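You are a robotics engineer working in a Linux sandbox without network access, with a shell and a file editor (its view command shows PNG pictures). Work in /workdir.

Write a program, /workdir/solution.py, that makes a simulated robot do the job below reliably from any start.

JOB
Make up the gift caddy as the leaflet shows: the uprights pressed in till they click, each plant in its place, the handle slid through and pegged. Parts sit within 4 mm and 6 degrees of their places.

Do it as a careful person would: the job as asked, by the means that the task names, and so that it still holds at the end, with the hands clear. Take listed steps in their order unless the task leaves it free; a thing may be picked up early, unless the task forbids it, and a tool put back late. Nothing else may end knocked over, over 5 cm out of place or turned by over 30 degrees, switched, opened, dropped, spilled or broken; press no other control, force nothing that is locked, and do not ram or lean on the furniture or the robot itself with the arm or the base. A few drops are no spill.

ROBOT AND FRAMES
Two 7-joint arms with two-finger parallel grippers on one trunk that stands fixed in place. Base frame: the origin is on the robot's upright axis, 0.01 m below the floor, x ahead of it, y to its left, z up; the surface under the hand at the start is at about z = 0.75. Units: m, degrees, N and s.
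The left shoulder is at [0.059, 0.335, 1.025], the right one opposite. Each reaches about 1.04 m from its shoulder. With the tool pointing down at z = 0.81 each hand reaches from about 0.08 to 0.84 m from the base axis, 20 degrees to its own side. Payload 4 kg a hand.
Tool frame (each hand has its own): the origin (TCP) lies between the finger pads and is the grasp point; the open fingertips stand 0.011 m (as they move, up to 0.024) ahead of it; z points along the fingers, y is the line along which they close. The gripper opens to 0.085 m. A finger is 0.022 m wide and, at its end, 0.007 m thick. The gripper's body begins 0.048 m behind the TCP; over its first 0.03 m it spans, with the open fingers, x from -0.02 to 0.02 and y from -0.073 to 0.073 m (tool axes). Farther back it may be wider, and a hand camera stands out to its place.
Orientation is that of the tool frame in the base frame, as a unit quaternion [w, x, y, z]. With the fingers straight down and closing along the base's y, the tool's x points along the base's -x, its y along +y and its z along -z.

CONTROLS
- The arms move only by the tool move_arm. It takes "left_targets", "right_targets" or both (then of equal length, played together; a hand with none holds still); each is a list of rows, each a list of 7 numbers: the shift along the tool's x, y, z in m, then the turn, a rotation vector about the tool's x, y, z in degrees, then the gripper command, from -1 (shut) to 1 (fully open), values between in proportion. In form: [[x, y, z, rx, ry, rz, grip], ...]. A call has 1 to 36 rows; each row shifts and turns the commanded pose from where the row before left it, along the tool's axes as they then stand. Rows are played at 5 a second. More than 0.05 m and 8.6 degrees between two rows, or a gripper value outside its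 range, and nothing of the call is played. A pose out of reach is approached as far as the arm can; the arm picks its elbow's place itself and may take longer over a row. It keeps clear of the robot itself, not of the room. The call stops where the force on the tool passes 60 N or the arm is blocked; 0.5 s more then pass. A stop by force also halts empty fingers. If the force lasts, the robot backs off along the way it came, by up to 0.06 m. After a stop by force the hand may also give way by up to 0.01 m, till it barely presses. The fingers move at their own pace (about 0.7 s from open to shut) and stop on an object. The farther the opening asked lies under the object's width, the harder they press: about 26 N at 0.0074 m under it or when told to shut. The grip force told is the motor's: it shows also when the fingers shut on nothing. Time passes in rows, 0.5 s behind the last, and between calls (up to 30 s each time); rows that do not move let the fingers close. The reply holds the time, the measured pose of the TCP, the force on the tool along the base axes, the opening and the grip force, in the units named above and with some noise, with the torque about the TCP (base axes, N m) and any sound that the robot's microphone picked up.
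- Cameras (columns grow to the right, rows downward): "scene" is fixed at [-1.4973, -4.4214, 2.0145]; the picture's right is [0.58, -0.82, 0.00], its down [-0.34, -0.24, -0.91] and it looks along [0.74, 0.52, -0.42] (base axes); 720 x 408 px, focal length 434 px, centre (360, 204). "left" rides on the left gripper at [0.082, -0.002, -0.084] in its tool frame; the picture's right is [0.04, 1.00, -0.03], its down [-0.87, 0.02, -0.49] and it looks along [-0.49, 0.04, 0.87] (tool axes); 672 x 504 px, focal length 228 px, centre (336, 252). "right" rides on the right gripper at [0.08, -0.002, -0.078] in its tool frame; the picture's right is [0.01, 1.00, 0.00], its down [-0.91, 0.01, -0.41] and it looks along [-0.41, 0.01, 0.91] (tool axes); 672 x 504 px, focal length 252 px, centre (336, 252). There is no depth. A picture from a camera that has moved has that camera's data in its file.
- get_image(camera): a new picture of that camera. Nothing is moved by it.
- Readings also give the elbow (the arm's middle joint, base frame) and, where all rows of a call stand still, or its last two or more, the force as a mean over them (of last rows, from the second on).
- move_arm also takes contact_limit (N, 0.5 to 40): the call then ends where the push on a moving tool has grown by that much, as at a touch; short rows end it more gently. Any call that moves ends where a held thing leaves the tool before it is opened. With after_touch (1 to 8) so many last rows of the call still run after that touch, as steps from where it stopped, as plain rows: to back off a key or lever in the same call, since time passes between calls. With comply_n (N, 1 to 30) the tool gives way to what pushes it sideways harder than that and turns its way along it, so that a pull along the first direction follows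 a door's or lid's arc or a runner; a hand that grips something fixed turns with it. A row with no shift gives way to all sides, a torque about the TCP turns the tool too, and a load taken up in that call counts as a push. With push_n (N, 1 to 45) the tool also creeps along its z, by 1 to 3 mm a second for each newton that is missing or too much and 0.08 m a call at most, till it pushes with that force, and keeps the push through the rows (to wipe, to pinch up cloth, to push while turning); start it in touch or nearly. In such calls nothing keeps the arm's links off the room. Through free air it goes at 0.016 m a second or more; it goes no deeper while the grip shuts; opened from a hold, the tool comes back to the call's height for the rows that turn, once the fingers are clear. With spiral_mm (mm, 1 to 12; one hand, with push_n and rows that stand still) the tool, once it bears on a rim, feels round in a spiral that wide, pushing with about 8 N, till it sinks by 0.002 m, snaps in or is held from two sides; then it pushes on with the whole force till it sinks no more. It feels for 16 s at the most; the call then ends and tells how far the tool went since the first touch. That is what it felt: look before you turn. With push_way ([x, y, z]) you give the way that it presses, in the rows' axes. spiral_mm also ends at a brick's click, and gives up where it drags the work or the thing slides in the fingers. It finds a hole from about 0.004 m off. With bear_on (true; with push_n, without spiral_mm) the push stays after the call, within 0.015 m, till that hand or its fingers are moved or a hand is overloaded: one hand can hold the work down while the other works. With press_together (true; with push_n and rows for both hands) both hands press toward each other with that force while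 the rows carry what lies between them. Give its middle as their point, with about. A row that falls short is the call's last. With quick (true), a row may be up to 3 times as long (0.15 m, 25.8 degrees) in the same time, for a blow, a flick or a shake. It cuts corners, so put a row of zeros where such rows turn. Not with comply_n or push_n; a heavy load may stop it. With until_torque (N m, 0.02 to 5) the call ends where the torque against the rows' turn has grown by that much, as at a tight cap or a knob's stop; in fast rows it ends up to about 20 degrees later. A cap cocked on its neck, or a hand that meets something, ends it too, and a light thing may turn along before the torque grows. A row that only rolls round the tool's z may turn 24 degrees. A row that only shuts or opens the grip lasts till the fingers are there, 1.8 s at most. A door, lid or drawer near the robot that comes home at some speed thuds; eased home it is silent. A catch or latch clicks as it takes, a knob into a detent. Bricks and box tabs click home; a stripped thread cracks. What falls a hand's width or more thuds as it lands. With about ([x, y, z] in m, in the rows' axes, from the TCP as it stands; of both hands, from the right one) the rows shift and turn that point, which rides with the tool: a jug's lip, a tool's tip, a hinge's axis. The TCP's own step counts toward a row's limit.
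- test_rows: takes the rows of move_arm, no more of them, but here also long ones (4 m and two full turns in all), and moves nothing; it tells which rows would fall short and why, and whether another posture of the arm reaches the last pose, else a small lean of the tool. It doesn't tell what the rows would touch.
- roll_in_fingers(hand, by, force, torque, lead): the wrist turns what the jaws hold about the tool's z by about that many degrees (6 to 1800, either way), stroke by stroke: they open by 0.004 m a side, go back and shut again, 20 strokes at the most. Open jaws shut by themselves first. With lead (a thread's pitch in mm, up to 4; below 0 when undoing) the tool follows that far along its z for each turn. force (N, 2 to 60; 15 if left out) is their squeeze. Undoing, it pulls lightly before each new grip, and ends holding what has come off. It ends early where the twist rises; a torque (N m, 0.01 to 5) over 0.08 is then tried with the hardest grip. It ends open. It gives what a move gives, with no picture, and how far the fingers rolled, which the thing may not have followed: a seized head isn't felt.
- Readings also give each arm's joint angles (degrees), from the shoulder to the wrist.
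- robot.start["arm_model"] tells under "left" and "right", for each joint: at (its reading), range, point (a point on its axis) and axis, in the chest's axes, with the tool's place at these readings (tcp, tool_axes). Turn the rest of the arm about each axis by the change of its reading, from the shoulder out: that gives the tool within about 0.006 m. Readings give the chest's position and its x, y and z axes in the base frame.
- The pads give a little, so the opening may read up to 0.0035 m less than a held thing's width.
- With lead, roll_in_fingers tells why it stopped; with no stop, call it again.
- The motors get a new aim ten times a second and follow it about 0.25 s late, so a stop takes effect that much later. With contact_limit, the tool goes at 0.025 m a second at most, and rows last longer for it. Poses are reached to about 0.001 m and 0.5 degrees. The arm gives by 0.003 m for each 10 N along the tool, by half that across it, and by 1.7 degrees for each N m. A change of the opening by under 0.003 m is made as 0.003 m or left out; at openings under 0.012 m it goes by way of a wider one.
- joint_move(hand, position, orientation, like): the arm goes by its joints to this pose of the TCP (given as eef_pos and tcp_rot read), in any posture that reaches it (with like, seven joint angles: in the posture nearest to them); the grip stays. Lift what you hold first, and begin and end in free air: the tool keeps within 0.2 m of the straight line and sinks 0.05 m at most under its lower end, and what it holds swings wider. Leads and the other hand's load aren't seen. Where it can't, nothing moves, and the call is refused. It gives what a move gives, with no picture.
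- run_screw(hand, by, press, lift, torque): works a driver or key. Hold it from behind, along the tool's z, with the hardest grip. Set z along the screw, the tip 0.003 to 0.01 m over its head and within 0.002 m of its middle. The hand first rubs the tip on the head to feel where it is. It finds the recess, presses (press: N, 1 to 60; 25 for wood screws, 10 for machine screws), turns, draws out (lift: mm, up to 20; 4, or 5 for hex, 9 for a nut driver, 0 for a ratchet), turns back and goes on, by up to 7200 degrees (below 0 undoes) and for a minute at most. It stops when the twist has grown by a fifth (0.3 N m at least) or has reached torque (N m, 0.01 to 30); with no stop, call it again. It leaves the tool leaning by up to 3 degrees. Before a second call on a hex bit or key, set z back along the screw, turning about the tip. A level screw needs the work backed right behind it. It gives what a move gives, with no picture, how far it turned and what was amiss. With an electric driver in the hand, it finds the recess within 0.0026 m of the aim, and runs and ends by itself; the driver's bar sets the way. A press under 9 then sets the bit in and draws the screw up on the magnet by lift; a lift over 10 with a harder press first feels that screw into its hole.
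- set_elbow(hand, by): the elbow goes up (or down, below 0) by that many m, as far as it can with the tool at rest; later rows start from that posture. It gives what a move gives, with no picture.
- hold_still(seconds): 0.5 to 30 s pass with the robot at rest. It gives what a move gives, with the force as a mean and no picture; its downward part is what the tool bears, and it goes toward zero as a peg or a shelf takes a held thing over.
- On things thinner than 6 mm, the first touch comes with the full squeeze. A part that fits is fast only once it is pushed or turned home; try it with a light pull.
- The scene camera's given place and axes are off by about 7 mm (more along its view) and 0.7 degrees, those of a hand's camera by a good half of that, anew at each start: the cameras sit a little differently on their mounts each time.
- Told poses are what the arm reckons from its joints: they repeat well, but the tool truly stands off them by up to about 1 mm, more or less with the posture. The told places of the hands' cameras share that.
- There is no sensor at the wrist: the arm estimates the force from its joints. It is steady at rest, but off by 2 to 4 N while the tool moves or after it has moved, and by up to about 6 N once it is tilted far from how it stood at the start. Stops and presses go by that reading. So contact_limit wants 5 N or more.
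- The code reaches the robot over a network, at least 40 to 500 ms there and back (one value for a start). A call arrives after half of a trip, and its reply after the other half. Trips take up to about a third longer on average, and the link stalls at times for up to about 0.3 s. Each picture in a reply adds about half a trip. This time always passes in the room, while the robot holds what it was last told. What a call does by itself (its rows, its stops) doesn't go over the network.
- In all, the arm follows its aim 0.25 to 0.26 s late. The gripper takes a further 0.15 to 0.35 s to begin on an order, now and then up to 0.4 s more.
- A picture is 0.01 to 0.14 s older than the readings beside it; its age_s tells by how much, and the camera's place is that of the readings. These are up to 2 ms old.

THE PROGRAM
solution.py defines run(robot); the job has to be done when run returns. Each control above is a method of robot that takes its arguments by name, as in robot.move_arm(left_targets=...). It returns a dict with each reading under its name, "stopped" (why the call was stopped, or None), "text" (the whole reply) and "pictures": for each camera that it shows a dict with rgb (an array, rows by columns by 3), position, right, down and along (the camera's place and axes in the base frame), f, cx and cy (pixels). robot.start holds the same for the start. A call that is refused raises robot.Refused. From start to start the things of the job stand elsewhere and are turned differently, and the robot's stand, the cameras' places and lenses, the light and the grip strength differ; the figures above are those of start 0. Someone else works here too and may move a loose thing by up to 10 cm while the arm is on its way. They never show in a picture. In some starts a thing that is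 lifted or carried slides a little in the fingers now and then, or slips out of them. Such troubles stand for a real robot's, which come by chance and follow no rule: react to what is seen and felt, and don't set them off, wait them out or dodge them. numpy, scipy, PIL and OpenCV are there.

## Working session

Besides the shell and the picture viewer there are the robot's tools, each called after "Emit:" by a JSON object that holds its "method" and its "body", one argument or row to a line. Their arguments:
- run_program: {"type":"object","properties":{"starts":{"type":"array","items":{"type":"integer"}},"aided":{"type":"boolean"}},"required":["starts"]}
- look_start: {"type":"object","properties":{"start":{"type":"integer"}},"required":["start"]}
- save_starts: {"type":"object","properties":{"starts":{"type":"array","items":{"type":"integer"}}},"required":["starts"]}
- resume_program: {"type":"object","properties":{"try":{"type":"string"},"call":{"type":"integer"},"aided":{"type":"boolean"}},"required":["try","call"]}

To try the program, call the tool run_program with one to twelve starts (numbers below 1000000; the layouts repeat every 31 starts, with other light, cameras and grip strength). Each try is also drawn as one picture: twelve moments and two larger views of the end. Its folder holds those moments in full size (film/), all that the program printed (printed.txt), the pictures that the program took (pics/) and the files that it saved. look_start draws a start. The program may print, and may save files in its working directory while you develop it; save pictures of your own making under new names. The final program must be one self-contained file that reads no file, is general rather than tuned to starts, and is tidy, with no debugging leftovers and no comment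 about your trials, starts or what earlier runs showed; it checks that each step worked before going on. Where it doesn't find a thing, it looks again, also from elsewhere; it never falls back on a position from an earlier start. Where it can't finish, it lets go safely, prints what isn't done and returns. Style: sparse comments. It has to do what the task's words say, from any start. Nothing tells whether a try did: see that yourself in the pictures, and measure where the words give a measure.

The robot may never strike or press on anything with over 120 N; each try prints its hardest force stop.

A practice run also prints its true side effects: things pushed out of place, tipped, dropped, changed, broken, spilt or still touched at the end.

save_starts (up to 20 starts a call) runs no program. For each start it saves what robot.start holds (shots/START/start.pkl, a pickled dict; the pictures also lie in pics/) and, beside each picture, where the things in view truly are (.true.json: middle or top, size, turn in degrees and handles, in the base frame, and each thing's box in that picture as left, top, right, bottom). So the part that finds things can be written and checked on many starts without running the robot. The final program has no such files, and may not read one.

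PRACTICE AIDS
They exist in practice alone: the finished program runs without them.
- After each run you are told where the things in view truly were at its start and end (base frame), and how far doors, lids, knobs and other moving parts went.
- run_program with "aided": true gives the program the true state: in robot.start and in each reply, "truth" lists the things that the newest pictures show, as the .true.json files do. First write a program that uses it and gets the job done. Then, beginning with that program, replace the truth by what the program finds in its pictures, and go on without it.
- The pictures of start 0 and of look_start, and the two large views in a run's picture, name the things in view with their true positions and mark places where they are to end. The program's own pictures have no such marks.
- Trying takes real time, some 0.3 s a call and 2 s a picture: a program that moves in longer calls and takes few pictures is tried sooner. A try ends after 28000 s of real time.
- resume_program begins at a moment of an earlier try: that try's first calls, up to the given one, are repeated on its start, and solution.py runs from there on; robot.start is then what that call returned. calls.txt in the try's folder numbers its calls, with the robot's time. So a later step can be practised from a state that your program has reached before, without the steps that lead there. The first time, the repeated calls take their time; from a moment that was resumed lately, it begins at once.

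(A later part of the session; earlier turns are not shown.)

Emit:
{"method": "run_program", "body": {
  "starts": [36,37,38,41,45,66,42,44,46,49,62,63],
  "aided": true
}}

```text
start 36: the program ran to its end; ended at 867 s after 483 calls; force stops 0; side effects: none; picture: runs/034_start36/film.png
truly, at the start (base frame, m): plant caddy middle [0.532, -0.196, 0.753], turned 86.0 degrees; mini heather middle [0.666, 0.136, 0.806], turned 52.0 degrees; mini cyclamen middle [0.497, 0.081, 0.795], turned -98.0 degrees; mini heather middle [0.553, 0.019, 0.803], turned 137.0 degrees; mini heather middle [0.683, 0.216, 0.803], turned 109.0 degrees; mini cyclamen middle [0.395, 0.076, 0.795], turned 10.0 degrees; mini heather middle [0.492, 0.192, 0.806], turned 60.0 degrees; handle peg middle [0.407, -0.66, 0.755], turned 146.0 degrees; handle peg middle [0.455, -0.613, 0.755], turned -52.0 degrees; handle bar middle [0.401, -0.133, 0.743], turned 75.0 degrees; handle upright middle [0.62, -0.406, 0.837], turned 53.0 degrees; handle upright middle [0.578, -0.461, 0.837], turned 53.0 degrees; parts holder middle [0.572, -0.469, 0.746], turned -127.0 degrees; leaflet middle [0.862, -0.158, 0.872], turned -105.0 degrees
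truly, at the end (base frame, m): plant caddy middle [0.532, -0.196, 0.753], turned 86.0 degrees; mini heather middle [0.491, -0.122, 0.812], turned 37.0 degrees; mini cyclamen middle [0.486, -0.191, 0.801], turned -117.0 degrees; mini heather middle [0.582, -0.127, 0.81], turned 110.0 degrees; mini heather middle [0.481, -0.264, 0.81], turned 42.0 degrees; mini cyclamen middle [0.578, -0.198, 0.801], turned -24.0 degrees; mini heather middle [0.573, -0.27, 0.812], turned -38.0 degrees; handle peg middle [0.523, -0.338, 0.912], turned -173.0 degrees; handle peg middle [0.541, -0.055, 0.912], turned 5.0 degrees; handle bar middle [0.532, -0.197, 0.908], turned 87.0 degrees; handle upright middle [0.54, -0.075, 0.839], turned 86.0 degrees; handle upright middle [0.525, -0.316, 0.839], turned 86.0 degrees; corner cap middle [0.338, -1.077, 0.85], turned -96.0 degrees; card punnet right front ear middle [0.525, 0.788, 0.733], turned to 0.0 degrees (shut 90.0, open 0.0)
truly, parts that move: card punnet right front ear turns from 90 (shut) to 0 (open) degrees: 0 at the start, 0 to 0 on the way, 0 at the end; card punnet right inner wall turns from 90 (shut) to 0 (open) degrees: -0 at the start, -0 to -0 on the way, -0 at the end; card punnet right wall top turns from 90 (shut) to 0 (open) degrees: -0 at the start, -0 to -0 on the way, -0 at the end
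The gift caddy is made up.

start 37: the program ran to its end; ended at 1111 s after 557 calls; force stops 0; side effects: none; picture: runs/034_start37/film.png
truly, at the start (base frame, m): plant caddy middle [0.64, -0.187, 0.753], turned 134.0 degrees; mini heather middle [0.613, 0.13, 0.805], turned -142.0 degrees; mini cyclamen middle [0.627, 0.264, 0.794], turned -149.0 degrees; mini heather middle [0.645, 0.013, 0.802], turned -165.0 degrees; mini heather middle [0.776, 0.147, 0.802], turned -36.0 degrees; mini cyclamen middle [0.537, 0.282, 0.794], turned 156.0 degrees; mini heather middle [0.528, 0.11, 0.805], turned -31.0 degrees; handle peg middle [0.671, -0.492, 0.754], turned 137.0 degrees; handle peg middle [0.463, -0.374, 0.754], turned -4.0 degrees; handle bar middle [0.452, -0.188, 0.742], turned -96.0 degrees; handle upright middle [0.552, -0.388, 0.835], turned 100.0 degrees; handle upright middle [0.564, -0.456, 0.835], turned 100.0 degrees; parts holder middle [0.566, -0.466, 0.745], turned -80.0 degrees
truly, at the end (base frame, m): plant caddy middle [0.64, -0.187, 0.753], turned 135.0 degrees; mini heather middle [0.557, -0.168, 0.811], turned -128.0 degrees; mini cyclamen middle [0.674, -0.152, 0.8], turned 154.0 degrees; mini heather middle [0.622, -0.103, 0.808], turned -120.0 degrees; mini heather middle [0.656, -0.272, 0.808], turned -95.0 degrees; mini cyclamen middle [0.607, -0.218, 0.8], turned -147.0 degrees; mini heather middle [0.724, -0.205, 0.811], turned -62.0 degrees; handle peg middle [0.54, -0.085, 0.911], turned -19.0 degrees; handle bar middle [0.639, -0.187, 0.906], turned -45.0 degrees; handle upright middle [0.556, -0.101, 0.838], turned 134.0 degrees; handle upright middle [0.724, -0.273, 0.838], turned 135.0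 degrees
truly, parts that move: card punnet right inner wall turns from 90 (shut) to 0 (open) degrees: -0 at the start, -0 to -0 on the way, -0 at the end; card punnet right wall top turns from 90 (shut) to 0 (open) degrees: -0 at the start, -0 to -0 on the way, -0 at the end; card punnet right front ear turns from 90 (shut) to 0 (open) degrees: 0 at the start, 0 to 0 on the way, 0 at the end; card punnet right back ear turns from 90 (shut) to 0 (open) degrees: -0 at the start, -0 to -0 on the way, -0 at the end; card punnet right outer wall turns from 90 (shut) to 0 (open) degrees: 0 at the start, 0 to 0 on the way, 0 at the end
Setback: the red cyclamen didn't hold
The gift caddy is made up.

start 38: the program ran to its end; ended at 1681 s after 722 calls; force stops 0; side effects: none; picture: runs/034_start38/film.png
truly, at the start (base frame, m): plant caddy middle [0.724, -0.287, 0.754], turned -91.0 degrees; mini heather middle [0.777, 0.186, 0.805], turned -177.0 degrees; mini cyclamen middle [0.571, 0.05, 0.794], turned -55.0 degrees; mini heather middle [0.607, 0.158, 0.802], turned 173.0 degrees; mini heather middle [0.72, 0.089, 0.802], turned -114.0 degrees; mini cyclamen middle [0.825, -0.018, 0.794], turned 103.0 degrees; mini heather middle [0.67, -0.089, 0.805], turned 114.0 degrees; handle peg middle [0.587, -0.71, 0.756], turned -159.0 degrees; handle peg middle [0.644, -0.525, 0.756], turned 54.0 degrees; handle bar middle [0.566, -0.3, 0.744], turned -83.0 degrees; handle upright middle [0.736, -0.475, 0.835], turned 82.0 degrees; handle upright middle [0.73, -0.542, 0.835], turned 84.0 degrees; parts holder middle [0.729, -0.552, 0.747], turned -96.0 degrees
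truly, at the end (base frame, m): plant caddy middle [0.725, -0.287, 0.754], turned -91.0 degrees; mini heather middle [0.68, -0.217, 0.811], turned -146.0 degrees; mini cyclamen middle [0.771, -0.289, 0.8], turned -102.0 degrees; mini heather middle [0.773, -0.219, 0.809], turned 155.0 degrees; mini heather middle [0.677, -0.358, 0.809], turned -159.0 degrees; mini cyclamen middle [0.679, -0.286, 0.8], turned 107.0 degrees; mini heather middle [0.767, -0.358, 0.811], turned 97.0 degrees; handle peg middle [0.728, -0.15, 0.908], turned -116.0 degrees; handle bar middle [0.724, -0.287, 0.904], turned -91.0 degrees; handle upright middle [0.727, -0.171, 0.837], turned 89.0 degrees
truly, parts that move: card punnet right front ear turns from 90 (shut) to 0 (open) degrees: 0 at the start, 0 to 0 on the way, 0 at the end; card punnet right inner wall turns from 90 (shut) to 0 (open) degrees: -0 at the start, -0 to -0 on the way, -0 at the end; card punnet right wall top turns from 90 (shut) to 0 (open) degrees: -0 at the start, -0 to -0 on the way, -0 at the end; card punnet right outer wall turns from 90 (shut) to 0 (open) degrees: 0 at the start, 0 to 0 on the way, 0 at the end; card punnet front wall turns from 90 (shut) to 0 (open) degrees: -0 at the start, -0 to -0 on the way, -0 at the end
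Setback: no view of the work
The gift caddy is made up.

start 41: the program ran to its end; ended at 1187 s after 660 calls; force stops 0; side effects: none; picture: runs/034_start41/film.png
truly, at the start (base frame, m): plant caddy middle [0.687, -0.124, 0.768], turned -84.0 degrees; mini heather middle [0.546, 0.281, 0.821], turned 6.0 degrees; mini cyclamen middle [0.882, 0.236, 0.809], turned -84.0 degrees; mini heather middle [0.483, 0.123, 0.818], turned 136.0 degrees; mini heather middle [0.729, 0.332, 0.818], turned -112.0 degrees; mini cyclamen middle [0.649, 0.057, 0.809], turned -143.0 degrees; mini heather middle [0.666, 0.195, 0.821], turned 105.0 degrees; handle peg middle [0.717, -0.382, 0.77], turned -146.0 degrees; handle peg middle [0.776, -0.388, 0.77], turned 88.0 degrees; handle bar middle [0.552, -0.156, 0.757], turned -87.0 degrees; handle upright middle [0.634, -0.372, 0.851], turned 88.0 degrees; handle upright middle [0.631, -0.441, 0.851], turned 88.0 degrees
truly, at the end (base frame, m): plant caddy middle [0.703, -0.153, 0.768], turned -87.0 degrees; mini heather middle [0.653, -0.084, 0.827], turned -3.0 degrees; mini cyclamen middle [0.657, -0.155, 0.816], turned -81.0 degrees; mini heather middle [0.746, -0.079, 0.824], turned 94.0 degrees; mini heather middle [0.661, -0.228, 0.824], turned 173.0 degrees; mini cyclamen middle [0.75, -0.149, 0.816], turned -155.0 degrees; mini heather middle [0.753, -0.221, 0.827], turned 125.0 degrees; handle peg middle [0.696, -0.011, 0.927], turned -58.0 degrees; handle peg middle [0.71, -0.295, 0.927], turned 106.0 degrees; handle bar middle [0.703, -0.153, 0.922], turned -87.0 degrees; handle upright middle [0.709, -0.273, 0.853], turned 93.0 degrees; handle upright middle [0.697, -0.033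, 0.853], turned 93.0 degrees; baby pumpkin middle [0.483, 0.645, 0.765], turned 75.0 degrees; card punnet right front ear middle [0.511, 0.813, 0.748], turned to 0.0 degrees (shut 90.0, open 0.0)
truly, parts that move: card punnet right front ear turns from 90 (shut) to 0 (open) degrees: 0 at the start, 0 to 0 on the way, 0 at the end; card punnet right inner wall turns from 90 (shut) to 0 (open) degrees: -0 at the start, -0 to -0 on the way, -0 at the end; card punnet right wall top turns from 90 (shut) to 0 (open) degrees: -0 at the start, -0 to -0 on the way, -0 at the end; card punnet right outer wall turns from 90 (shut) to 0 (open) degrees: 0 at the start, 0 to 0 on the way, 0 at the end; card punnet right back ear turns from 90 (shut) to 0 (open) degrees: -0 at the start, -0 to -0 on the way, -0 at the end
Setback: the red cyclamen slipped out of the fingers
Setback: the caddy isn't where it was
Setback: the caddy isn't where it was
The gift caddy is made up.

start 45: the program ran to its end; ended at 421 s after 191 calls; force stops 0; side effects: none; picture: runs/034_start45/film.png
truly, at the start (base frame, m): plant caddy middle [0.691, -0.283, 0.762], turned -72.0 degrees; mini heather middle [0.783, -0.054, 0.81], turned -23.0 degrees; mini cyclamen middle [0.708, 0.156, 0.799], turned -114.0 degrees; mini heather middle [0.561, -0.072, 0.807], turned -100.0 degrees; mini heather middle [0.582, 0.154, 0.807], turned 102.0 degrees; mini cyclamen middle [0.547, 0.05, 0.799], turned -85.0 degrees; mini heather middle [0.759, 0.058, 0.81], turned -121.0 degrees; handle peg middle [0.511, -0.38, 0.764], turned -97.0 degrees; handle peg middle [0.7, -0.546, 0.764], turned 39.0 degrees; handle bar middle [0.502, -0.123, 0.753], turned 90.0 degrees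; handle upright middle [0.623, -0.516, 0.837], turned 91.0 degrees; handle upright middle [0.624, -0.578, 0.837], turned 91.0 degrees; parts holder middle [0.624, -0.588, 0.756], turned -89.0 degrees
truly, at the end (base frame, m): plant caddy middle [0.755, -0.083, 0.787], turned -14.0 degrees; mini heather middle [0.847, 0.003, 0.772], turned -38.0 degrees; mini cyclamen middle [0.708, 0.156, 0.799], turned -114.0 degrees; mini heather middle [0.561, -0.072, 0.807], turned -100.0 degrees; mini heather middle [0.582, 0.154, 0.807], turned 102.0 degrees; mini cyclamen middle [0.547, 0.05, 0.799], turned -85.0 degrees; mini heather middle [0.762, 0.065, 0.81], turned -102.0 degrees; handle peg middle [0.511, -0.38, 0.764], turned -97.0 degrees; handle peg middle [0.7, -0.546, 0.764], turned 39.0 degrees; handle bar middle [0.502, -0.123, 0.753], turned 90.0 degrees; handle upright middle [0.644, -0.079, 0.859], turned 166.0 degrees
truly, parts that move: card punnet right inner wall turns from 90 (shut) to 0 (open) degrees: -0 at the start, -0 to -0 on the way, -0 at the end; card punnet right wall top turns from 90 (shut) to 0 (open) degrees: -0 at the start, -0 to -0 on the way, -0 at the end
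Setback: the caddy isn't where it was
Setback: the caddy isn't where it was
Setback: the caddy isn't in sight
Setback: the caddy isn't in sight
Setback: the caddy isn't in sight
Not in place: upright (step 2), white heather (step 3), red cyclamen (step 3), purple heather (step 3), purple heather (step 4), red cyclamen (step 4), white heather (step 4), handle (step 5), peg (step 6), peg (step 6)

start 66: the program ran to its end; ended at 936 s after 512 calls; force stops 0; side effects: none; picture: runs/034_start66/film.png
truly, at the start (base frame, m): plant caddy middle [0.686, -0.099, 0.763], turned -117.0 degrees; mini heather middle [0.599, 0.227, 0.812], turned -127.0 degrees; mini cyclamen middle [0.498, 0.219, 0.801], turned 99.0 degrees; mini heather middle [0.571, 0.117, 0.809], turned -173.0 degrees; mini heather middle [0.466, 0.331, 0.809], turned 178.0 degrees; mini cyclamen middle [0.617, 0.372, 0.801], turned -77.0 degrees; mini heather middle [0.685, 0.236, 0.812], turned -96.0 degrees; handle peg middle [0.474, -0.179, 0.765], turned -136.0 degrees; handle peg middle [0.751, -0.394, 0.765], turned 41.0 degrees; handle bar middle [0.512, -0.083, 0.753], turned -81.0 degrees; handle upright middle [0.511, -0.337, 0.84], turned 119.0 degrees; handle upright middle [0.541, -0.393, 0.84], turned 119.0 degrees; parts holder middle [0.546, -0.402, 0.756], turned -61.0 degrees
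truly, at the end (base frame, m): plant caddy middle [0.686, -0.098, 0.763], turned -117.0 degrees; mini heather middle [0.695, -0.179, 0.818], turned -153.0 degrees; mini cyclamen middle [0.726, -0.118, 0.807], turned 89.0 degrees; mini heather middle [0.753, -0.057, 0.815], turned 161.0 degrees; mini heather middle [0.618, -0.139, 0.815], turned -164.0 degrees; mini cyclamen middle [0.647, -0.08, 0.807], turned -149.0 degrees; mini heather middle [0.677, -0.017, 0.818], turned -122.0 degrees; handle peg middle [0.627, -0.215, 0.91], turned -145.0 degrees; handle peg middle [0.745, 0.02, 0.91], turned 60.0 degrees; handle bar middle [0.686, -0.098, 0.906], turned -117.0 degrees; handle upright middle [0.636, -0.198, 0.842], turned 63.0 degrees; handle upright middle [0.736, 0.002, 0.842], turned 63.0 degrees; baby pumpkin middle [0.48, 0.697, 0.762], turned 126.0 degrees; card punnet right front ear middle [0.406, 0.854, 0.745], turned to 0.0 degrees (shut 90.0, open 0.0); card punnet right inner wall middle [0.492, 0.799, 0.745], turned to -0.0 degrees (shut 90.0, open 0.0); card punnet right wall top middle [0.488, 0.828, 0.745], turned to -0.0 degrees (shut 90.0, open 0.0)
truly, parts that move: card punnet right front ear turns from 90 (shut) to 0 (open) degrees: 0 at the start, 0 to 0 on the way, 0 at the end; card punnet right inner wall turns from 90 (shut) to 0 (open) degrees: -0 at the start, -0 to -0 on the way, -0 at the end; card punnet right wall top turns from 90 (shut) to 0 (open) degrees: -0 at the start, -0 to -0 on the way, -0 at the end; card punnet right outer wall turns from 90 (shut) to 0 (open) degrees: 0 at the start, 0 to 0 on the way, 0 at the end
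The gift caddy is made up.

start 42: the program ran to its end; ended at 963 s after 485 calls; force stops 0; side effects: none; picture: runs/034_start42/film.png
truly, at the start (base frame, m): plant caddy middle [0.553, -0.307, 0.768], turned -84.0 degrees; mini heather middle [0.687, 0.012, 0.818], turned 117.0 degrees; mini cyclamen middle [0.531, 0.058, 0.807], turned 64.0 degrees; mini heather middle [0.617, -0.036, 0.815], turned -129.0 degrees; mini heather middle [0.4, -0.372, 0.815], turned -10.0 degrees; mini cyclamen middle [0.688, -0.088, 0.807], turned -56.0 degrees; mini heather middle [0.657, 0.13, 0.818], turned -7.0 degrees; handle peg middle [0.75, -0.523, 0.769], turned -46.0 degrees; handle peg middle [0.363, -0.453, 0.769], turned -39.0 degrees; handle bar middle [0.42, -0.145, 0.758], turned -99.0 degrees; handle upright middle [0.481, -0.496, 0.847], turned 107.0 degrees; handle upright middle [0.5, -0.559, 0.847], turned 107.0 degrees; parts holder middle [0.503, -0.569, 0.761], turned -73.0 degrees
truly, at the end (base frame, m): plant caddy middle [0.553, -0.307, 0.768], turned -83.0 degrees; mini heather middle [0.607, -0.371, 0.824], turned 49.0 degrees; mini cyclamen middle [0.597, -0.303, 0.813], turned 27.0 degrees; mini heather middle [0.588, -0.234, 0.821], turned -120.0 degrees; mini heather middle [0.516, -0.379, 0.821], turned 88.0 degrees; mini cyclamen middle [0.509, -0.313, 0.813], turned -81.0 degrees; mini heather middle [0.501, -0.244, 0.824], turned 14.0 degrees; handle peg middle [0.568, -0.442, 0.919], turned 5.0 degrees; handle bar middle [0.553, -0.307, 0.915], turned -83.0 degrees; handle upright middle [0.54, -0.193, 0.849], turned 96.0 degrees; handle upright middle [0.566, -0.422, 0.849], turned 96.0 degrees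; parts holder middle [0.503, -0.569, 0.761], turned -73.0 degrees
truly, parts that move: card punnet right inner wall turns from 90 (shut) to 0 (open) degrees: -0 at the start, -0 to -0 on the way, -0 at the end; card punnet right wall top turns from 90 (shut) to 0 (open) degrees: -0 at the start, -0 to -0 on the way, -0 at the end; card punnet right front ear turns from 90 (shut) to 0 (open) degrees: 0 at the start, 0 to 0 on the way, 0 at the end; card punnet right back ear turns from 90 (shut) to 0 (open) degrees: -0 at the start, -0 to -0 on the way, -0 at the end
The gift caddy is made up.

start 44: the program ran to its end; ended at 1679 s after 662 calls; force stops 0; side effects: none; picture: runs/034_start44/film.png
truly, at the start (base frame, m): plant caddy middle [0.536, -0.241, 0.768], turned -113.0 degrees; mini heather middle [0.569, 0.238, 0.818], turned -118.0 degrees; mini cyclamen middle [0.463, 0.226, 0.808], turned 142.0 degrees; mini heather middle [0.542, 0.085, 0.816], turned 164.0 degrees; mini heather middle [0.442, -0.003, 0.816], turned -78.0 degrees; mini cyclamen middle [0.463, 0.082, 0.808], turned -38.0 degrees; mini heather middle [0.657, 0.052, 0.818], turned 130.0 degrees; handle peg middle [0.548, -0.712, 0.77], turned -66.0 degrees; handle peg middle [0.419, -0.488, 0.77], turned -62.0 degrees; handle bar middle [0.368, -0.243, 0.758], turned -94.0 degrees; handle upright middle [0.571, -0.5, 0.848], turned 89.0 degrees; handle upright middle [0.57, -0.566, 0.848], turned 89.0 degrees; parts holder middle [0.57, -0.577, 0.761], turned -91.0 degrees
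truly, at the end (base frame, m): plant caddy middle [0.537, -0.241, 0.768], turned -113.0 degrees; mini heather middle [0.551, -0.321, 0.825], turned 99.0 degrees; mini cyclamen middle [0.497, -0.223, 0.814], turned -167.0 degrees; mini heather middle [0.469, -0.286, 0.822], turned 70.0 degrees; mini heather middle [0.606, -0.197, 0.822], turned -112.0 degrees; mini cyclamen middle [0.579, -0.257, 0.814], turned -76.0 degrees; mini heather middle [0.523, -0.161, 0.825], turned -24.0 degrees; handle peg middle [0.548, -0.712, 0.77], turned -66.0 degrees; handle peg middle [0.419, -0.488, 0.77], turned -62.0 degrees; handle bar middle [0.368, -0.243, 0.758], turned -94.0 degrees; handle upright middle [0.582, -0.135, 0.85], turned 67.0 degrees; handle upright middle [0.491, -0.347, 0.85], turned 67.0 degrees; baby pumpkin middle [0.459, 0.589, 0.766], turned 11.0 degrees; card punnet right front ear middle [0.483, 0.733, 0.749], turned to 0.0 degrees (shut 90.0, open 0.0); card punnet front wall middle [0.487, 0.856, 0.749], turned to -0.0 degrees (shut 90.0, open 0.0); card punnet right wall top middle [0.56, 0.693, 0.749], turned to -0.0 degrees (shut 90.0, open 0.0)
truly, parts that move: card punnet right front ear turns from 90 (shut) to 0 (open) degrees: 0 at the start, 0 to 0 on the way, 0 at the end; card punnet right wall top turns from 90 (shut) to 0 (open) degrees: -0 at the start, -0 to -0 on the way, -0 at the end; card punnet front wall turns from 90 (shut) to 0 (open) degrees: -0 at the start, -0 to -0 on the way, -0 at the end; card punnet right inner wall turns from 90 (shut) to 0 (open) degrees: -0 at the start, -0 to -0 on the way, -0 at the end; card punnet right outer wall turns from 90 (shut) to 0 (open) degrees: 0 at the start, 0 to 0 on the way,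 0 at the end; card punnet back wall turns from 90 (shut) to 0 (open) degrees: -0 at the start, -0 to -0 on the way, -0 at the end; card punnet right back ear turns from 90 (shut) to 0 (open) degrees: -0 at the start, -0 to -0 on the way, -0 at the end
Setback: the purple heather slipped out of the fingers
Setback: the white heather slipped out of the fingers
Setback: the white heather: out of reach
Setback: the white heather: out of reach
Setback: the white heather: out of reach
Setback: the white heather: out of reach
Setback: the white heather: out of reach
Not in place: white heather (step 4), handle (step 5), peg (step 6), peg (step 6)

start 46: the program ran to its end; ended at 1120 s after 569 calls; force stops 0; side effects: none; picture: runs/034_start46/film.png
truly, at the start (base frame, m): plant caddy middle [0.659, -0.093, 0.761], turned -102.0 degrees; mini heather middle [0.699, 0.135, 0.809], turned -141.0 degrees; mini cyclamen middle [0.522, 0.277, 0.799], turned -122.0 degrees; mini heather middle [0.544, 0.08, 0.806], turned 176.0 degrees; mini heather middle [0.593, 0.237, 0.806], turned 89.0 degrees; mini cyclamen middle [0.682, 0.334, 0.799], turned 121.0 degrees; mini heather middle [0.548, 0.374, 0.809], turned -88.0 degrees; handle peg middle [0.788, -0.127, 0.763], turned -40.0 degrees; handle peg middle [0.663, -0.517, 0.763], turned 124.0 degrees; handle bar middle [0.526, -0.179, 0.752], turned 91.0 degrees; handle upright middle [0.732, -0.319, 0.836], turned 73.0 degrees; handle upright middle [0.713, -0.379, 0.836], turned 73.0 degrees; parts holder middle [0.711, -0.388, 0.755], turned -107.0 degrees
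truly, at the end (base frame, m): plant caddy middle [0.659, -0.093, 0.761], turned -102.0 degrees; mini heather middle [0.686, -0.165, 0.815], turned -141.0 degrees; mini cyclamen middle [0.7, -0.101, 0.804], turned -82.0 degrees; mini heather middle [0.712, -0.038, 0.812], turned 150.0 degrees; mini heather middle [0.604, -0.148, 0.812], turned 97.0 degrees; mini cyclamen middle [0.619, -0.084, 0.804], turned 104.0 degrees; mini heather middle [0.63, -0.02, 0.815], turned -160.0 degrees; handle peg middle [0.633, -0.217, 0.905], turned 23.0 degrees; handle peg middle [0.686, 0.033, 0.905], turned 142.0 degrees; handle bar middle [0.659, -0.092, 0.901], turned 78.0 degrees; handle upright middle [0.681, 0.014, 0.838], turned 78.0 degrees; handle upright middle [0.637, -0.199, 0.838], turned 78.0 degrees; baby pumpkin middle [0.543, 0.714, 0.761], turned 89.0 degrees
truly, parts that move: card punnet right front ear turns from 90 (shut) to 0 (open) degrees: 0 at the start, 0 to 0 on the way, 0 at the end; card punnet right inner wall turns from 90 (shut) to 0 (open) degrees: -0 at the start, -0 to -0 on the way, -0 at the end; card punnet right outer wall turns from 90 (shut) to 0 (open) degrees: 0 at the start, 0 to 0 on the way, 0 at the end
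Setback: the red cyclamen slipped out of the fingers
The gift caddy is made up.

start 49: the program ran to its end; ended at 817 s after 480 calls; force stops 0; side effects: none; picture: runs/034_start49/film.png
truly, at the start (base frame, m): plant caddy middle [0.613, -0.173, 0.752], turned -78.0 degrees; mini heather middle [0.678, 0.143, 0.799], turned -118.0 degrees; mini cyclamen middle [0.498, 0.221, 0.789], turned 86.0 degrees; mini heather middle [0.619, 0.06, 0.796], turned -5.0 degrees; mini heather middle [0.461, -0.005, 0.796], turned -107.0 degrees; mini cyclamen middle [0.608, 0.275, 0.789], turned 71.0 degrees; mini heather middle [0.563, -0.002, 0.799], turned 60.0 degrees; handle peg middle [0.665, -0.605, 0.753], turned 41.0 degrees; handle peg middle [0.442, -0.401, 0.753], turned -160.0 degrees; handle bar middle [0.429, -0.223, 0.742], turned 91.0 degrees; handle upright middle [0.533, -0.398, 0.826], turned 88.0 degrees; handle upright middle [0.531, -0.46, 0.826], turned -95.0 degrees; parts holder middle [0.531, -0.47, 0.745], turned -92.0 degrees
truly, at the end (base frame, m): plant caddy middle [0.614, -0.173, 0.752], turned -78.0 degrees; mini heather middle [0.559, -0.119, 0.805], turned -75.0 degrees; mini cyclamen middle [0.657, -0.164, 0.794], turned 54.0 degrees; mini heather middle [0.643, -0.1, 0.802], turned 7.0 degrees; mini heather middle [0.586, -0.247, 0.802], turned -142.0 degrees; mini cyclamen middle [0.572, -0.183, 0.794], turned -9.0 degrees; mini heather middle [0.67, -0.228, 0.805], turned 12.0 degrees; handle peg middle [0.587, -0.047, 0.894], turned -54.0 degrees; handle bar middle [0.613, -0.172, 0.89], turned 102.0 degrees; handle upright middle [0.636, -0.279, 0.828], turned 102.0 degrees; handle upright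 middle [0.592, -0.067, 0.828], turned -78.0 degrees; card punnet right front ear middle [0.531, 0.785, 0.734], turned to 0.0 degrees (shut 90.0, open 0.0)
truly, parts that move: card punnet right front ear turns from 90 (shut) to 0 (open) degrees: 0 at the start, 0 to 0 on the way, 0 at the end; card punnet right inner wall turns from 90 (shut) to 0 (open) degrees: -0 at the start, -0 to -0 on the way, -0 at the end
The gift caddy is made up.

start 62: the program ran to its end; ended at 1361 s after 679 calls; force stops 0; side effects: none; picture: runs/034_start62/film.png
truly, at the start (base frame, m): plant caddy middle [0.673, -0.03, 0.771], turned 96.0 degrees; mini heather middle [0.742, 0.311, 0.822], turned 46.0 degrees; mini cyclamen middle [0.424, 0.185, 0.811], turned -143.0 degrees; mini heather middle [0.659, 0.146, 0.819], turned 153.0 degrees; mini heather middle [0.671, 0.461, 0.819], turned -86.0 degrees; mini cyclamen middle [0.532, 0.06, 0.811], turned 18.0 degrees; mini heather middle [0.499, 0.13, 0.822], turned 113.0 degrees; handle peg middle [0.45, -0.329, 0.772], turned -77.0 degrees; handle peg middle [0.806, -0.195, 0.772], turned 1.0 degrees; handle bar middle [0.445, -0.108, 0.76], turned -83.0 degrees; handle upright middle [0.621, -0.217, 0.851], turned 102.0 degrees; handle upright middle [0.635, -0.283, 0.851], turned 102.0 degrees; parts holder middle [0.637, -0.293, 0.763], turned -78.0 degrees
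truly, at the end (base frame, m): plant caddy middle [0.673, -0.03, 0.771], turned 96.0 degrees; mini heather middle [0.727, -0.095, 0.828], turned 50.0 degrees; mini cyclamen middle [0.63, -0.034, 0.817], turned -167.0 degrees; mini heather middle [0.636, -0.106, 0.825], turned 145.0 degrees; mini heather middle [0.712, 0.043, 0.825], turned -105.0 degrees; mini cyclamen middle [0.72, -0.026, 0.817], turned -28.0 degrees; mini heather middle [0.62, 0.034, 0.828], turned 75.0 degrees; handle peg middle [0.66, 0.107, 0.925], turned -131.0 degrees; handle peg middle [0.688, -0.166, 0.925], turned 37.0 degrees; handle bar middle [0.674, -0.03, 0.92], turned -84.0 degrees; handle upright middle [0.685, -0.147, 0.853], turned 96.0 degrees; handle upright middle [0.661, 0.086, 0.853], turned -84.0 degrees; corner cap middle [0.55, -0.953, 0.866], turned -88.0 degrees
truly, parts that move: card punnet right front ear turns from 90 (shut) to 0 (open) degrees: 0 at the start, 0 to 0 on the way, 0 at the end; card punnet right inner wall turns from 90 (shut) to 0 (open) degrees: -0 at the start, -0 to -0 on the way, -0 at the end
Setback: the upright can't be made out in the fingers
Setback: the upright can't be made out in the fingers
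Setback: the upright slipped out of the fingers
Setback: the fingers didn't close on the upright
The gift caddy is made up.

start 63: the program ran to its end; ended at 1021 s after 566 calls; force stops 0; side effects: none; picture: runs/034_start63/film.png
truly, at the start (base frame, m): plant caddy middle [0.61, -0.205, 0.753], turned -93.0 degrees; mini heather middle [0.44, 0.011, 0.802], turned -22.0 degrees; mini cyclamen middle [0.604, -0.006, 0.792], turned 125.0 degrees; mini heather middle [0.698, 0.143, 0.8], turned -165.0 degrees; mini heather middle [0.807, 0.125, 0.8], turned -145.0 degrees; mini cyclamen middle [0.498, 0.123, 0.792], turned 52.0 degrees; mini heather middle [0.748, -0.031, 0.802], turned -16.0 degrees; handle peg middle [0.491, -0.299, 0.755], turned -123.0 degrees; handle peg middle [0.6, -0.456, 0.755], turned -27.0 degrees; handle bar middle [0.44, -0.33, 0.744], turned -97.0 degrees; handle upright middle [0.524, -0.45, 0.83], turned -108.0 degrees; handle upright middle [0.506, -0.512, 0.83], turned 74.0 degrees; parts holder middle [0.504, -0.521, 0.747], turned -106.0 degrees
truly, at the end (base frame, m): plant caddy middle [0.609, -0.206, 0.753], turned -94.0 degrees; mini heather middle [0.648, -0.274, 0.808], turned -41.0 degrees; mini cyclamen middle [0.654, -0.209, 0.798], turned 108.0 degrees; mini heather middle [0.656, -0.142, 0.805], turned -137.0 degrees; mini heather middle [0.563, -0.271, 0.805], turned 178.0 degrees; mini cyclamen middle [0.565, -0.204, 0.798], turned 18.0 degrees; mini heather middle [0.572, -0.137, 0.808], turned 10.0 degrees; handle peg middle [0.617, -0.075, 0.901], turned 59.0 degrees; handle bar middle [0.609, -0.206, 0.896], turned -94.0 degrees; handle upright middle [0.616, -0.094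, 0.833], turned -94.0 degrees; handle upright middle [0.602, -0.317, 0.833], turned 86.0 degrees; baby pumpkin middle [0.504, 0.616, 0.752], turned 33.0 degrees; card punnet right front ear middle [0.532, 0.733, 0.735], turned to 0.0 degrees (shut 90.0, open 0.0)
truly, parts that move: card punnet right inner wall turns from 90 (shut) to 0 (open) degrees: -0 at the start, -0 to -0 on the way, -0 at the end; card punnet right wall top turns from 90 (shut) to 0 (open) degrees: -0 at the start, -0 to -0 on the way, -0 at the end; card punnet right front ear turns from 90 (shut) to 0 (open) degrees: 0 at the start, 0 to 0 on the way, 0 at the end; card punnet right outer wall turns from 90 (shut) to 0 (open) degrees: 0 at the start, 0 to 0 on the way, 0 at the end
The gift caddy is made up.
```

```bash
cd /workdir/runs; cut -c1-170 034_start45/log.txt | head -60; sed -n 44,85p 034_start45/calls.txt | tr '\n' ';'
```

```text
45 102 found wood [7.8 7.8 7.8 7.6 7.6 7.5 7.5 6.1]
45 102 found wood [8.6 6.7 5.3 5.0]
45 102 found plant [8.3 8.0 8.0 7.7 7.7 6.7]
45 102 found red [7.1 6.5]
45 102 PLAN right upright [623.8 -577.9] w12 lean 12 short 0 worth 6.3 seat [113.3 0.0 5.5]
49 139 refit upright q0.85 d [-0.1 -1.2 -0.0] [-0.3 0.0 -0.3] err [-0.4 -0.8 -0.3] tilt 0
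52 142 refit upright q0.84 d [-0.3 0.4 -0.1] [0.1 0.2 -0.6] err [-0.4 -0.5 -0.4] tilt 0
54 147 feel False 0.2849 [0.4 -1.0 1.6]
55 149 grip 11.6 11.46 35.2
61 158 refit caddy q0.97 d [-0.1 0.0 0.3] [-0.0 0.0 0.1] err [-0.7 -0.1 0.1] tilt 0
61 158 in hand upright q0.90 d [-0.2 0.5 -0.2] [0.2 -0.3 -0.1] err [-1.3 -0.0 -0.5] tilt 0
65 163 poise [-0.3 0.3 -0.4]
66 166 feel False 5.094 [0.0 -0.3 6.8]
66 166 down 1.388
71 173 refit caddy q0.98 d [0.1 -0.0 0.3] [-0.0 0.0 0.0] err [-0.6 -0.1 0.5] tilt 0
71 173 check upright q0.93 d [0.3 -1.9 0.2] [-0.5 -0.2 0.1] err [-0.5 -1.2 -1.4] tilt 0
71 173 off [1.9 -0.3 0.2]
74 176 refit caddy q0.99 d [-0.1 -0.3 0.1] [-0.0 0.0 0.1] err [-0.7 -0.4 0.6] tilt 0
74 176 check upright q0.91 d [0.3 0.3 0.7] [-0.0 0.0 -0.1] err [-0.1 -1.1 -0.5] tilt 0
74 176 off [1.7 -0.0 0.9]
78 183 push 15 None [1.0 0.3 14.9] [] [3.2 0.4 1.2]
79 185  * move_arm None snap [(0.0, 24.7)]
79 185 push 25 None [-3.1 1.5 24.9] ['snap'] [2.5 0.4 0.1]
82 189 refit caddy q0.99 d [0.2 0.0 -0.0] [-0.0 0.0 0.0] err [-0.5 -0.3 0.6] tilt 0
82 189 PLAN right upright [622.0 -515.7] w12 lean 0 short 0 worth 6.7 seat [-113.3 0.0 5.5]
85 192 refit upright q0.89 d [-1.1 -1.2 -0.2] [-0.2 0.3 0.6] err [-1.4 -0.7 -0.6] tilt 0
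88 195 refit upright q0.82 d [-0.7 0.2 -0.2] [0.0 0.3 -0.1] err [-1.6 -0.5 -0.7] tilt 0
90 200 feel False -0.6334 [1.0 0.0 -0.4]
91 202 grip 11.6 11.46 34.9
97 209 refit caddy q0.96 d [-0.0 0.0 -0.2] [0.0 0.0 -0.1] err [-0.5 -0.3 0.4] tilt 0
97 209 in hand upright q0.75 d [1.8 0.6 -0.4] [0.2 -0.8 0.1] err [-1.1 0.1 27.1] tilt 1
101 214 poise [-0.1 0.3 0.0]
102 216  * move_arm stopped in row 7 (right hand): the force on the tool changed by as much as was asked; the  snap [(11.6, 35.0)]
102 216 feel True 31.75 [-1.8 -1.1 -1.7]
103 218 feel True 31.55 [-2.1 -1.1 -0.4]
104 219 feel True 31.35 [-2.1 -1.1 -0.3]
104 219 down 27.25
112 236 watch left [16.4 213.4 82.5]
112 236 refit caddy q0.35 d [-0.0 2.2 1.0] [-0.0 -0.0 -0.4] err [1.5 -5.1 -14.5] tilt 3
112 236 TROUBLE the caddy isn't where it was
113 238 PLAN right upright [658.5 -178.9] w12 lean 0 short 0 worth 4.9 seat [-113.3 0.0 5.5]
124 267 watch left [-49.2 161.1 64.4]
124 267 refit caddy q0.23 d [-1.3 -0.2 -0.2] [-0.0 -0.0 0.2] err [0.2 -7.5 -66.7] tilt 3
124 267 TROUBLE the caddy isn't where it was
145 312 TROUBLE the caddy isn't in sight
164 354 TROUBLE the caddy isn't in sight
183 397 TROUBLE the caddy isn't in sight
188 410 TROUBLE drawing back: right hand out of reach, approached as far as the arm can: row 5 (row 5: joint 6 at its end (1 is at the shoulder); short by 0.019 m and 0.0
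191 420 END cpu 32.83 01000000000
44 101.8 s move_arm;45 102.0 s get_image;46 128.5 s joint_move;47 138.2 s joint_move;48 139.1 s move_arm;49 139.5 s get_image;50 141.4 s move_arm;51 142.4 s move_arm;52 142.6 s get_image;53 143.7 s move_arm;54 147.3 s move_arm;55 148.8 s move_arm;56 150.3 s move_arm;57 151.6 s move_arm;58 153.7 s joint_move;59 156.2 s joint_move;60 157.9 s move_arm;61 158.2 s get_image;62 159.7 s move_arm;63 161.0 s move_arm;64 162.2 s move_arm;65 163.3 s move_arm;66 166.4 s move_arm;67 168.4 s move_arm;68 169.7 s move_arm;69 171.3 s move_arm;70 172.9 s move_arm;71 173.2 s get_image;72 174.6 s joint_move;73 175.5 s move_arm;74 175.7 s get_image;75 178.4 s move_arm;76 179.7 s move_arm;77 181.4 s move_arm;78 183.3 s move_arm;79 185.2 s move_arm;80 186.9 s move_arm;81 188.8 s move_arm;82 189.0 s get_image;83 191.0 s joint_move;84 191.9 s move_arm;85 192.2 s get_image;
```

View /workdir/runs/034_start45/film.png

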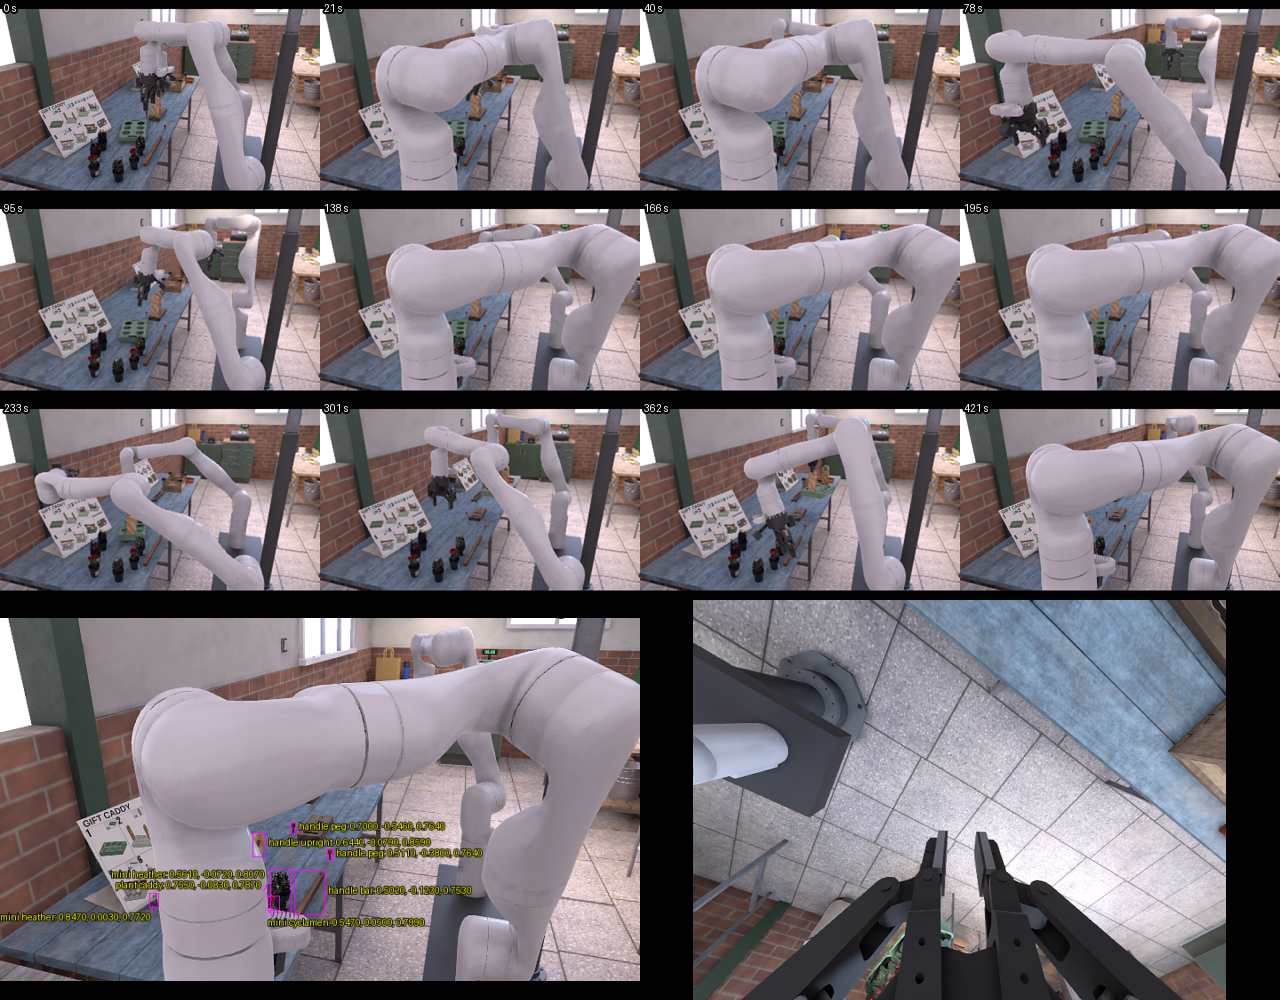

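```bash
cd /workdir/runs; cut -c1-150 034_start62/log.txt | grep -v "found\|check\| off " | sed -n 1,62p; echo ======; grep -v "found\|check\| off " 034_start41/log.txt | grep -B9 -A4 "caddy isn" | cut -c1-150
```

```text
44 83 PLAN right upright [620.7 -216.6] w12 lean 12 short 0 worth 6.4 seat [113.3 0.0 5.5]
48 124 refit upright q1.00 d [-0.1 -0.1 0.1] [0.0 -0.0 -0.1] err [-0.5 0.3 0.6] tilt 0
51 127 refit upright q1.00 d [0.3 0.1 0.1] [-0.0 0.0 0.0] err [-0.1 0.4 0.7] tilt 0
53 131 feel False 0.1723 [0.2 0.6 -0.5]
54 133 grip 12.5 12.41 36.9
59 138 refit caddy q0.94 d [-0.2 -0.4 0.1] [-0.0 -0.0 0.0] err [-0.2 -0.6 -0.1] tilt 0
59 138 in hand upright q0.91 d [-0.6 -1.4 0.0] [-0.4 0.0 -0.1] err [-0.1 0.1 0.6] tilt 0
63 143 poise [0.1 0.3 0.2]
64 146 feel True 6.328 [-1.2 0.7 0.7]
64 146 down 1.972
69 151 refit caddy q0.95 d [0.1 0.2 0.3] [-0.0 0.0 0.1] err [-0.1 -0.4 0.2] tilt 0
72 154 refit caddy q0.95 d [0.1 -0.3 -0.1] [-0.0 -0.0 -0.0] err [-0.0 -0.7 0.0] tilt 0
76 161 push 15 None [-1.1 0.5 14.8] [] [2.8 1.3 -1.6]
77 162  * move_arm None snap [(0.0, 26.7)]
77 162 push 25 None [-6.0 -1.7 25.3] ['snap'] [0.9 -0.3 -2.6]
80 166 refit caddy q0.96 d [0.4 0.2 0.2] [-0.0 0.0 0.0] err [0.4 -0.5 0.2] tilt 0
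80 166 PLAN right upright [634.5 -282.5] w12 lean 24 short 0 worth 6.0 seat [-113.3 0.0 5.5]
83 170 refit upright q0.98 d [-1.2 -0.2 0.0] [-0.1 0.3 0.2] err [-1.2 0.3 0.4] tilt 0
86 172 refit upright q0.97 d [-1.0 -0.3 0.0] [-0.1 0.3 0.1] err [-1.7 0.1 0.5] tilt 0
88 177 feel False -0.01029 [0.3 0.1 -0.7]
89 178 grip 12.5 12.41 36.9
95 187 refit caddy q0.74 d [-0.5 0.6 -0.3] [0.0 0.0 -0.0] err [-0.1 0.1 -0.1] tilt 0
100 197 watch left [-134.0 168.0 82.3]
100 197 refit caddy q0.88 d [-0.2 -0.2 -0.9] [-0.0 -0.0 -0.0] err [-0.3 -0.1 -1.0] tilt 0
100 197 in hand upright q0.32 d [-22.5 -1.9 -9.7] [-0.5 5.4 0.0] err [-13.7 56.8 -4.1] tilt 41
100 197 TROUBLE the upright can't be made out in the fingers
100 197 PLAN right upright [660.7 86.2] w12 lean 24 short 0 worth 4.5 seat [-113.3 0.0 5.5]
107 213 watch left [-133.8 167.8 82.5]
107 213 refit caddy q0.89 d [0.1 -0.0 -0.1] [-0.0 0.0 -0.0] err [-0.2 -0.1 -1.1] tilt 0
107 213 in hand upright q0.31 d [-49.8 -6.0 -0.2] [-1.7 17.7 0.1] err [-20.6 53.7 1.0] tilt 40
107 213 TROUBLE the upright can't be made out in the fingers
127 256 PLAN right upright [499.9 -530.6] w12 lean 24 short 0 worth 2.7 seat [-113.3 0.0 5.5]
129 270  * joint_move stopped (right hand): the held thing left the tool; the commanded pose is now the measured thud [(0.0, 29.4)]
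130 272 TROUBLE the upright slipped out of the fingers
172 360 stray upright q1.00 d [0.0 0.0 0.0] [0.0 0.0 0.0] err [0.9 -1.0 7.2] tilt 90
172 360 PLAN left upright [494.9 -443.6] w56 lean 41 short 0 worth 2.5 None
175 397 refit upright q0.60 d [-1.9 1.5 -0.4] [-0.4 -0.0 -0.4] err [-0.4 0.4 6.2] tilt 90
178 399 refit upright q0.58 d [-0.1 -0.1 -0.4] [-0.3 -0.0 0.0] err [-0.5 0.3 5.2] tilt 90
180 403 feel False -0.7042 [-0.9 1.2 0.0]
181 405 grip 21.3 57.9 36.9
181 405 TROUBLE the fingers didn't close on the upright
228 509 stray upright q1.00 d [0.0 0.0 0.0] [0.0 0.0 0.0] err [-0.2 0.4 0.6] tilt 90
228 509 PLAN right upright [490.4 -446.8] w56 lean -25 short 0 worth 4.7 seat [-113.3 0.0 5.5]
232 554 refit upright q0.88 d [-0.4 -0.2 0.0] [0.2 -0.0 -0.1] err [-0.5 0.2 1.0] tilt 90
235 556 refit upright q0.90 d [-0.2 0.1 -0.1] [-0.0 -0.0 0.0] err [-0.7 0.2 0.8] tilt 90
237 560 feel False -0.3762 [-0.2 -0.2 -0.9]
238 562 grip 58.1 57.9 36.9
248 582 watch left [-142.9 11.5 109.0]
248 582 refit caddy q0.83 d [-0.0 -0.4 -0.6] [-0.0 0.0 0.2] err [0.1 -0.5 -0.9] tilt 0
248 582 in hand upright q0.78 d [0.4 -0.1 -1.0] [-0.3 -0.2 -0.3] err [-0.0 -0.6 -0.2] tilt 1
248 582 miss [-1.1 0.2] 99.53
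253 587 refit caddy q0.87 d [0.2 -0.1 -0.2] [-0.0 -0.0 -0.0] err [0.3 -0.6 -1.1] tilt 0
253 587 in hand upright q0.90 d [-0.0 0.4 0.1] [0.1 0.1 -0.2] err [0.2 -0.1 -1.2] tilt 0
253 587 miss [1.0 0.1] 47.77
257 592 poise [0.6 0.6 -0.1]
258 593 feel True 36.79 [0.5 0.0 -1.7]
259 596 feel True 5.794 [0.5 0.4 -0.2]
259 596 down 1.862
269 614 refit caddy q0.93 d [0.1 0.3 0.6] [0.0 0.0 -0.2] err [0.5 -0.2 -0.5] tilt 0
273 621 push 15 None [1.6 0.8 14.3] [] [2.5 -1.1 -0.8]
274 623  * move_arm None snap [(0.0, 26.6)]
274 623 push 25 None [-3.6 4.1 24.8] ['snap'] [0.3 -0.3 -1.9]
======
421 706 PLAN left handle [551.2 -156.0] w16 lean -12 short 0 worth 5.5 seat [0.0 0.0 165.5]
426 721 bare caddy 0.3696 0.6667
426 721 refit handle q1.00 d [0.3 0.1 -0.1] [0.0 -0.0 -0.0] err [-0.4 0.1 0.5] tilt 0
429 724 refit handle q1.00 d [0.1 -0.3 0.1] [-0.0 -0.0 -0.0] err [-0.4 -0.2 0.6] tilt 0
431 726 feel False -0.3052 [1.6 0.9 0.1]
432 728 grip 16.8 17.01 31.9
442 748 watch right [-139.5 -1.2 12.2]
446 755 watch right [-49.7 10.6 131.2]
446 755 refit caddy q0.27 d [3.6 0.5 -0.0] [0.0 0.0 1.0] err [-12.9 29.6 0.3] tilt 0
446 755 TROUBLE the caddy isn't where it was
447 756 PLAN left handle [653.0 189.9] w16 lean -12 short 0 worth 4.6 seat [0.0 0.0 165.5]
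455 774 watch right [-139.5 -1.5 12.4]
458 779 watch right [-81.1 20.5 111.8]
458 779 refit caddy q0.23 d [1.8 0.1 0.0] [-0.0 0.0 0.8] err [-14.7 29.3 0.3] tilt 0
458 779 TROUBLE the caddy isn't where it was
482 817 askew red cyclamen 0.8636 0.5927
482 817 PLAN left handle [437.5 228.4] w16 lean -12 short 40 worth 4.3 seat [0.0 0.0 165.5]
489 842 watch right [-139.0 -2.0 11.8]
493 850 watch right [-49.1 11.2 130.7]
```

```bash
cd /workdir/runs; grep -v "found\|check\| off " 034_start44/log.txt | grep -B4 -A3 "slipped" | cut -c1-170; echo =====;  grep -v "found\|check\| off " 034_start38/log.txt | grep -B5 -A3 "no view" | cut -c1-170; cd ../dev; python fall.py 034
```

```text
180 397 PLAN right purple heather [656.8 53.0] w53 lean 24 short 0 worth 6.0 seat [68.0 44.0 6.0]
188 414 feel False 0.04592 [0.5 -0.2 -0.1]
195 423 grip 50 53.87 26.6
197 427  * joint_move stopped (right hand): the held thing left the tool; the commanded pose is now the measured None [(44.0, 0.0)]
198 429 TROUBLE the purple heather slipped out of the fingers
241 529 stray purple heather q1.00 d [0.0 0.0 0.0] [0.0 0.0 0.0] err [0.0 1.5 1.3] tilt 83
241 529 PLAN right purple heather [569.6 238.9] w53 lean 24 short 0 worth 5.7 seat [68.0 44.0 6.0]
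251 585 feel False -0.6093 [-0.3 -0.9 -0.1]
--
277 627 PLAN right white heather [542.5 86.3] w53 lean -12 short 0 worth 6.0 seat [68.0 -44.0 6.0]
286 658 feel False -0.06247 [0.7 0.8 0.9]
294 669 grip 45.6 53.87 32.9
299 681  * joint_move stopped (right hand): the held thing left the tool; the commanded pose is now the measured None [(36.0, 0.0)]
300 683 TROUBLE the white heather slipped out of the fingers
343 778 stray purple heather q1.00 d [0.0 0.0 0.0] [0.0 0.0 0.0] err [-0.2 1.4 1.4] tilt 83
343 778 stray white heather q1.00 d [0.0 0.0 0.0] [0.0 0.0 0.0] err [301.2 -28.1 12.5] tilt 83
343 778 PLAN right red cyclamen [462.8 226.7] w53 lean 12 short 0 worth 6.3 seat [0.0 -44.0 6.0]
=====
588 1343 in hand peg q0.76 d [-0.2 0.6 0.1] [0.9 0.0 0.0] err [-0.4 -0.6 -0.8] tilt 1
588 1343 miss [-0.2 -0.6] 39.24
592 1350 poise [0.1 -0.9 -0.6]
593 1353 feel False 3.258 [-2.0 0.1 4.7]
593 1353 down -0.141
596 1358 TROUBLE no view of the work
639 1460 PLAN right peg [643.8 -525.4] w16 lean -35 short 0 worth 4.0 seat [133.0 0.0 148.8]
643 1490 refit peg q0.97 d [-0.2 -0.3 -0.2] [0.0 -0.0 -0.0] err [-0.4 -0.6 0.1] tilt 0
646 1494 refit peg q1.00 d [0.3 0.6 -0.4] [0.0 -0.0 0.0] err [-0.1 0.0 -0.3] tilt 0
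034_start41 303 joint  [882. 237.] [('c', [751.0, 82.0, 809.0], 0)]
034_start44 198 joint  [657.  53.] [('h', [734.0, -119.0, 777.0], 83)]
034_start44 300 joint  [542.  86.] [('h', [466.0, -287.0, 822.0], 0), ('h', [734.0, -119.0, 777.0], 83)]
034_start46 164 joint  [522. 278.] [('c', [662.0, -93.0, 837.0], 0)]
```

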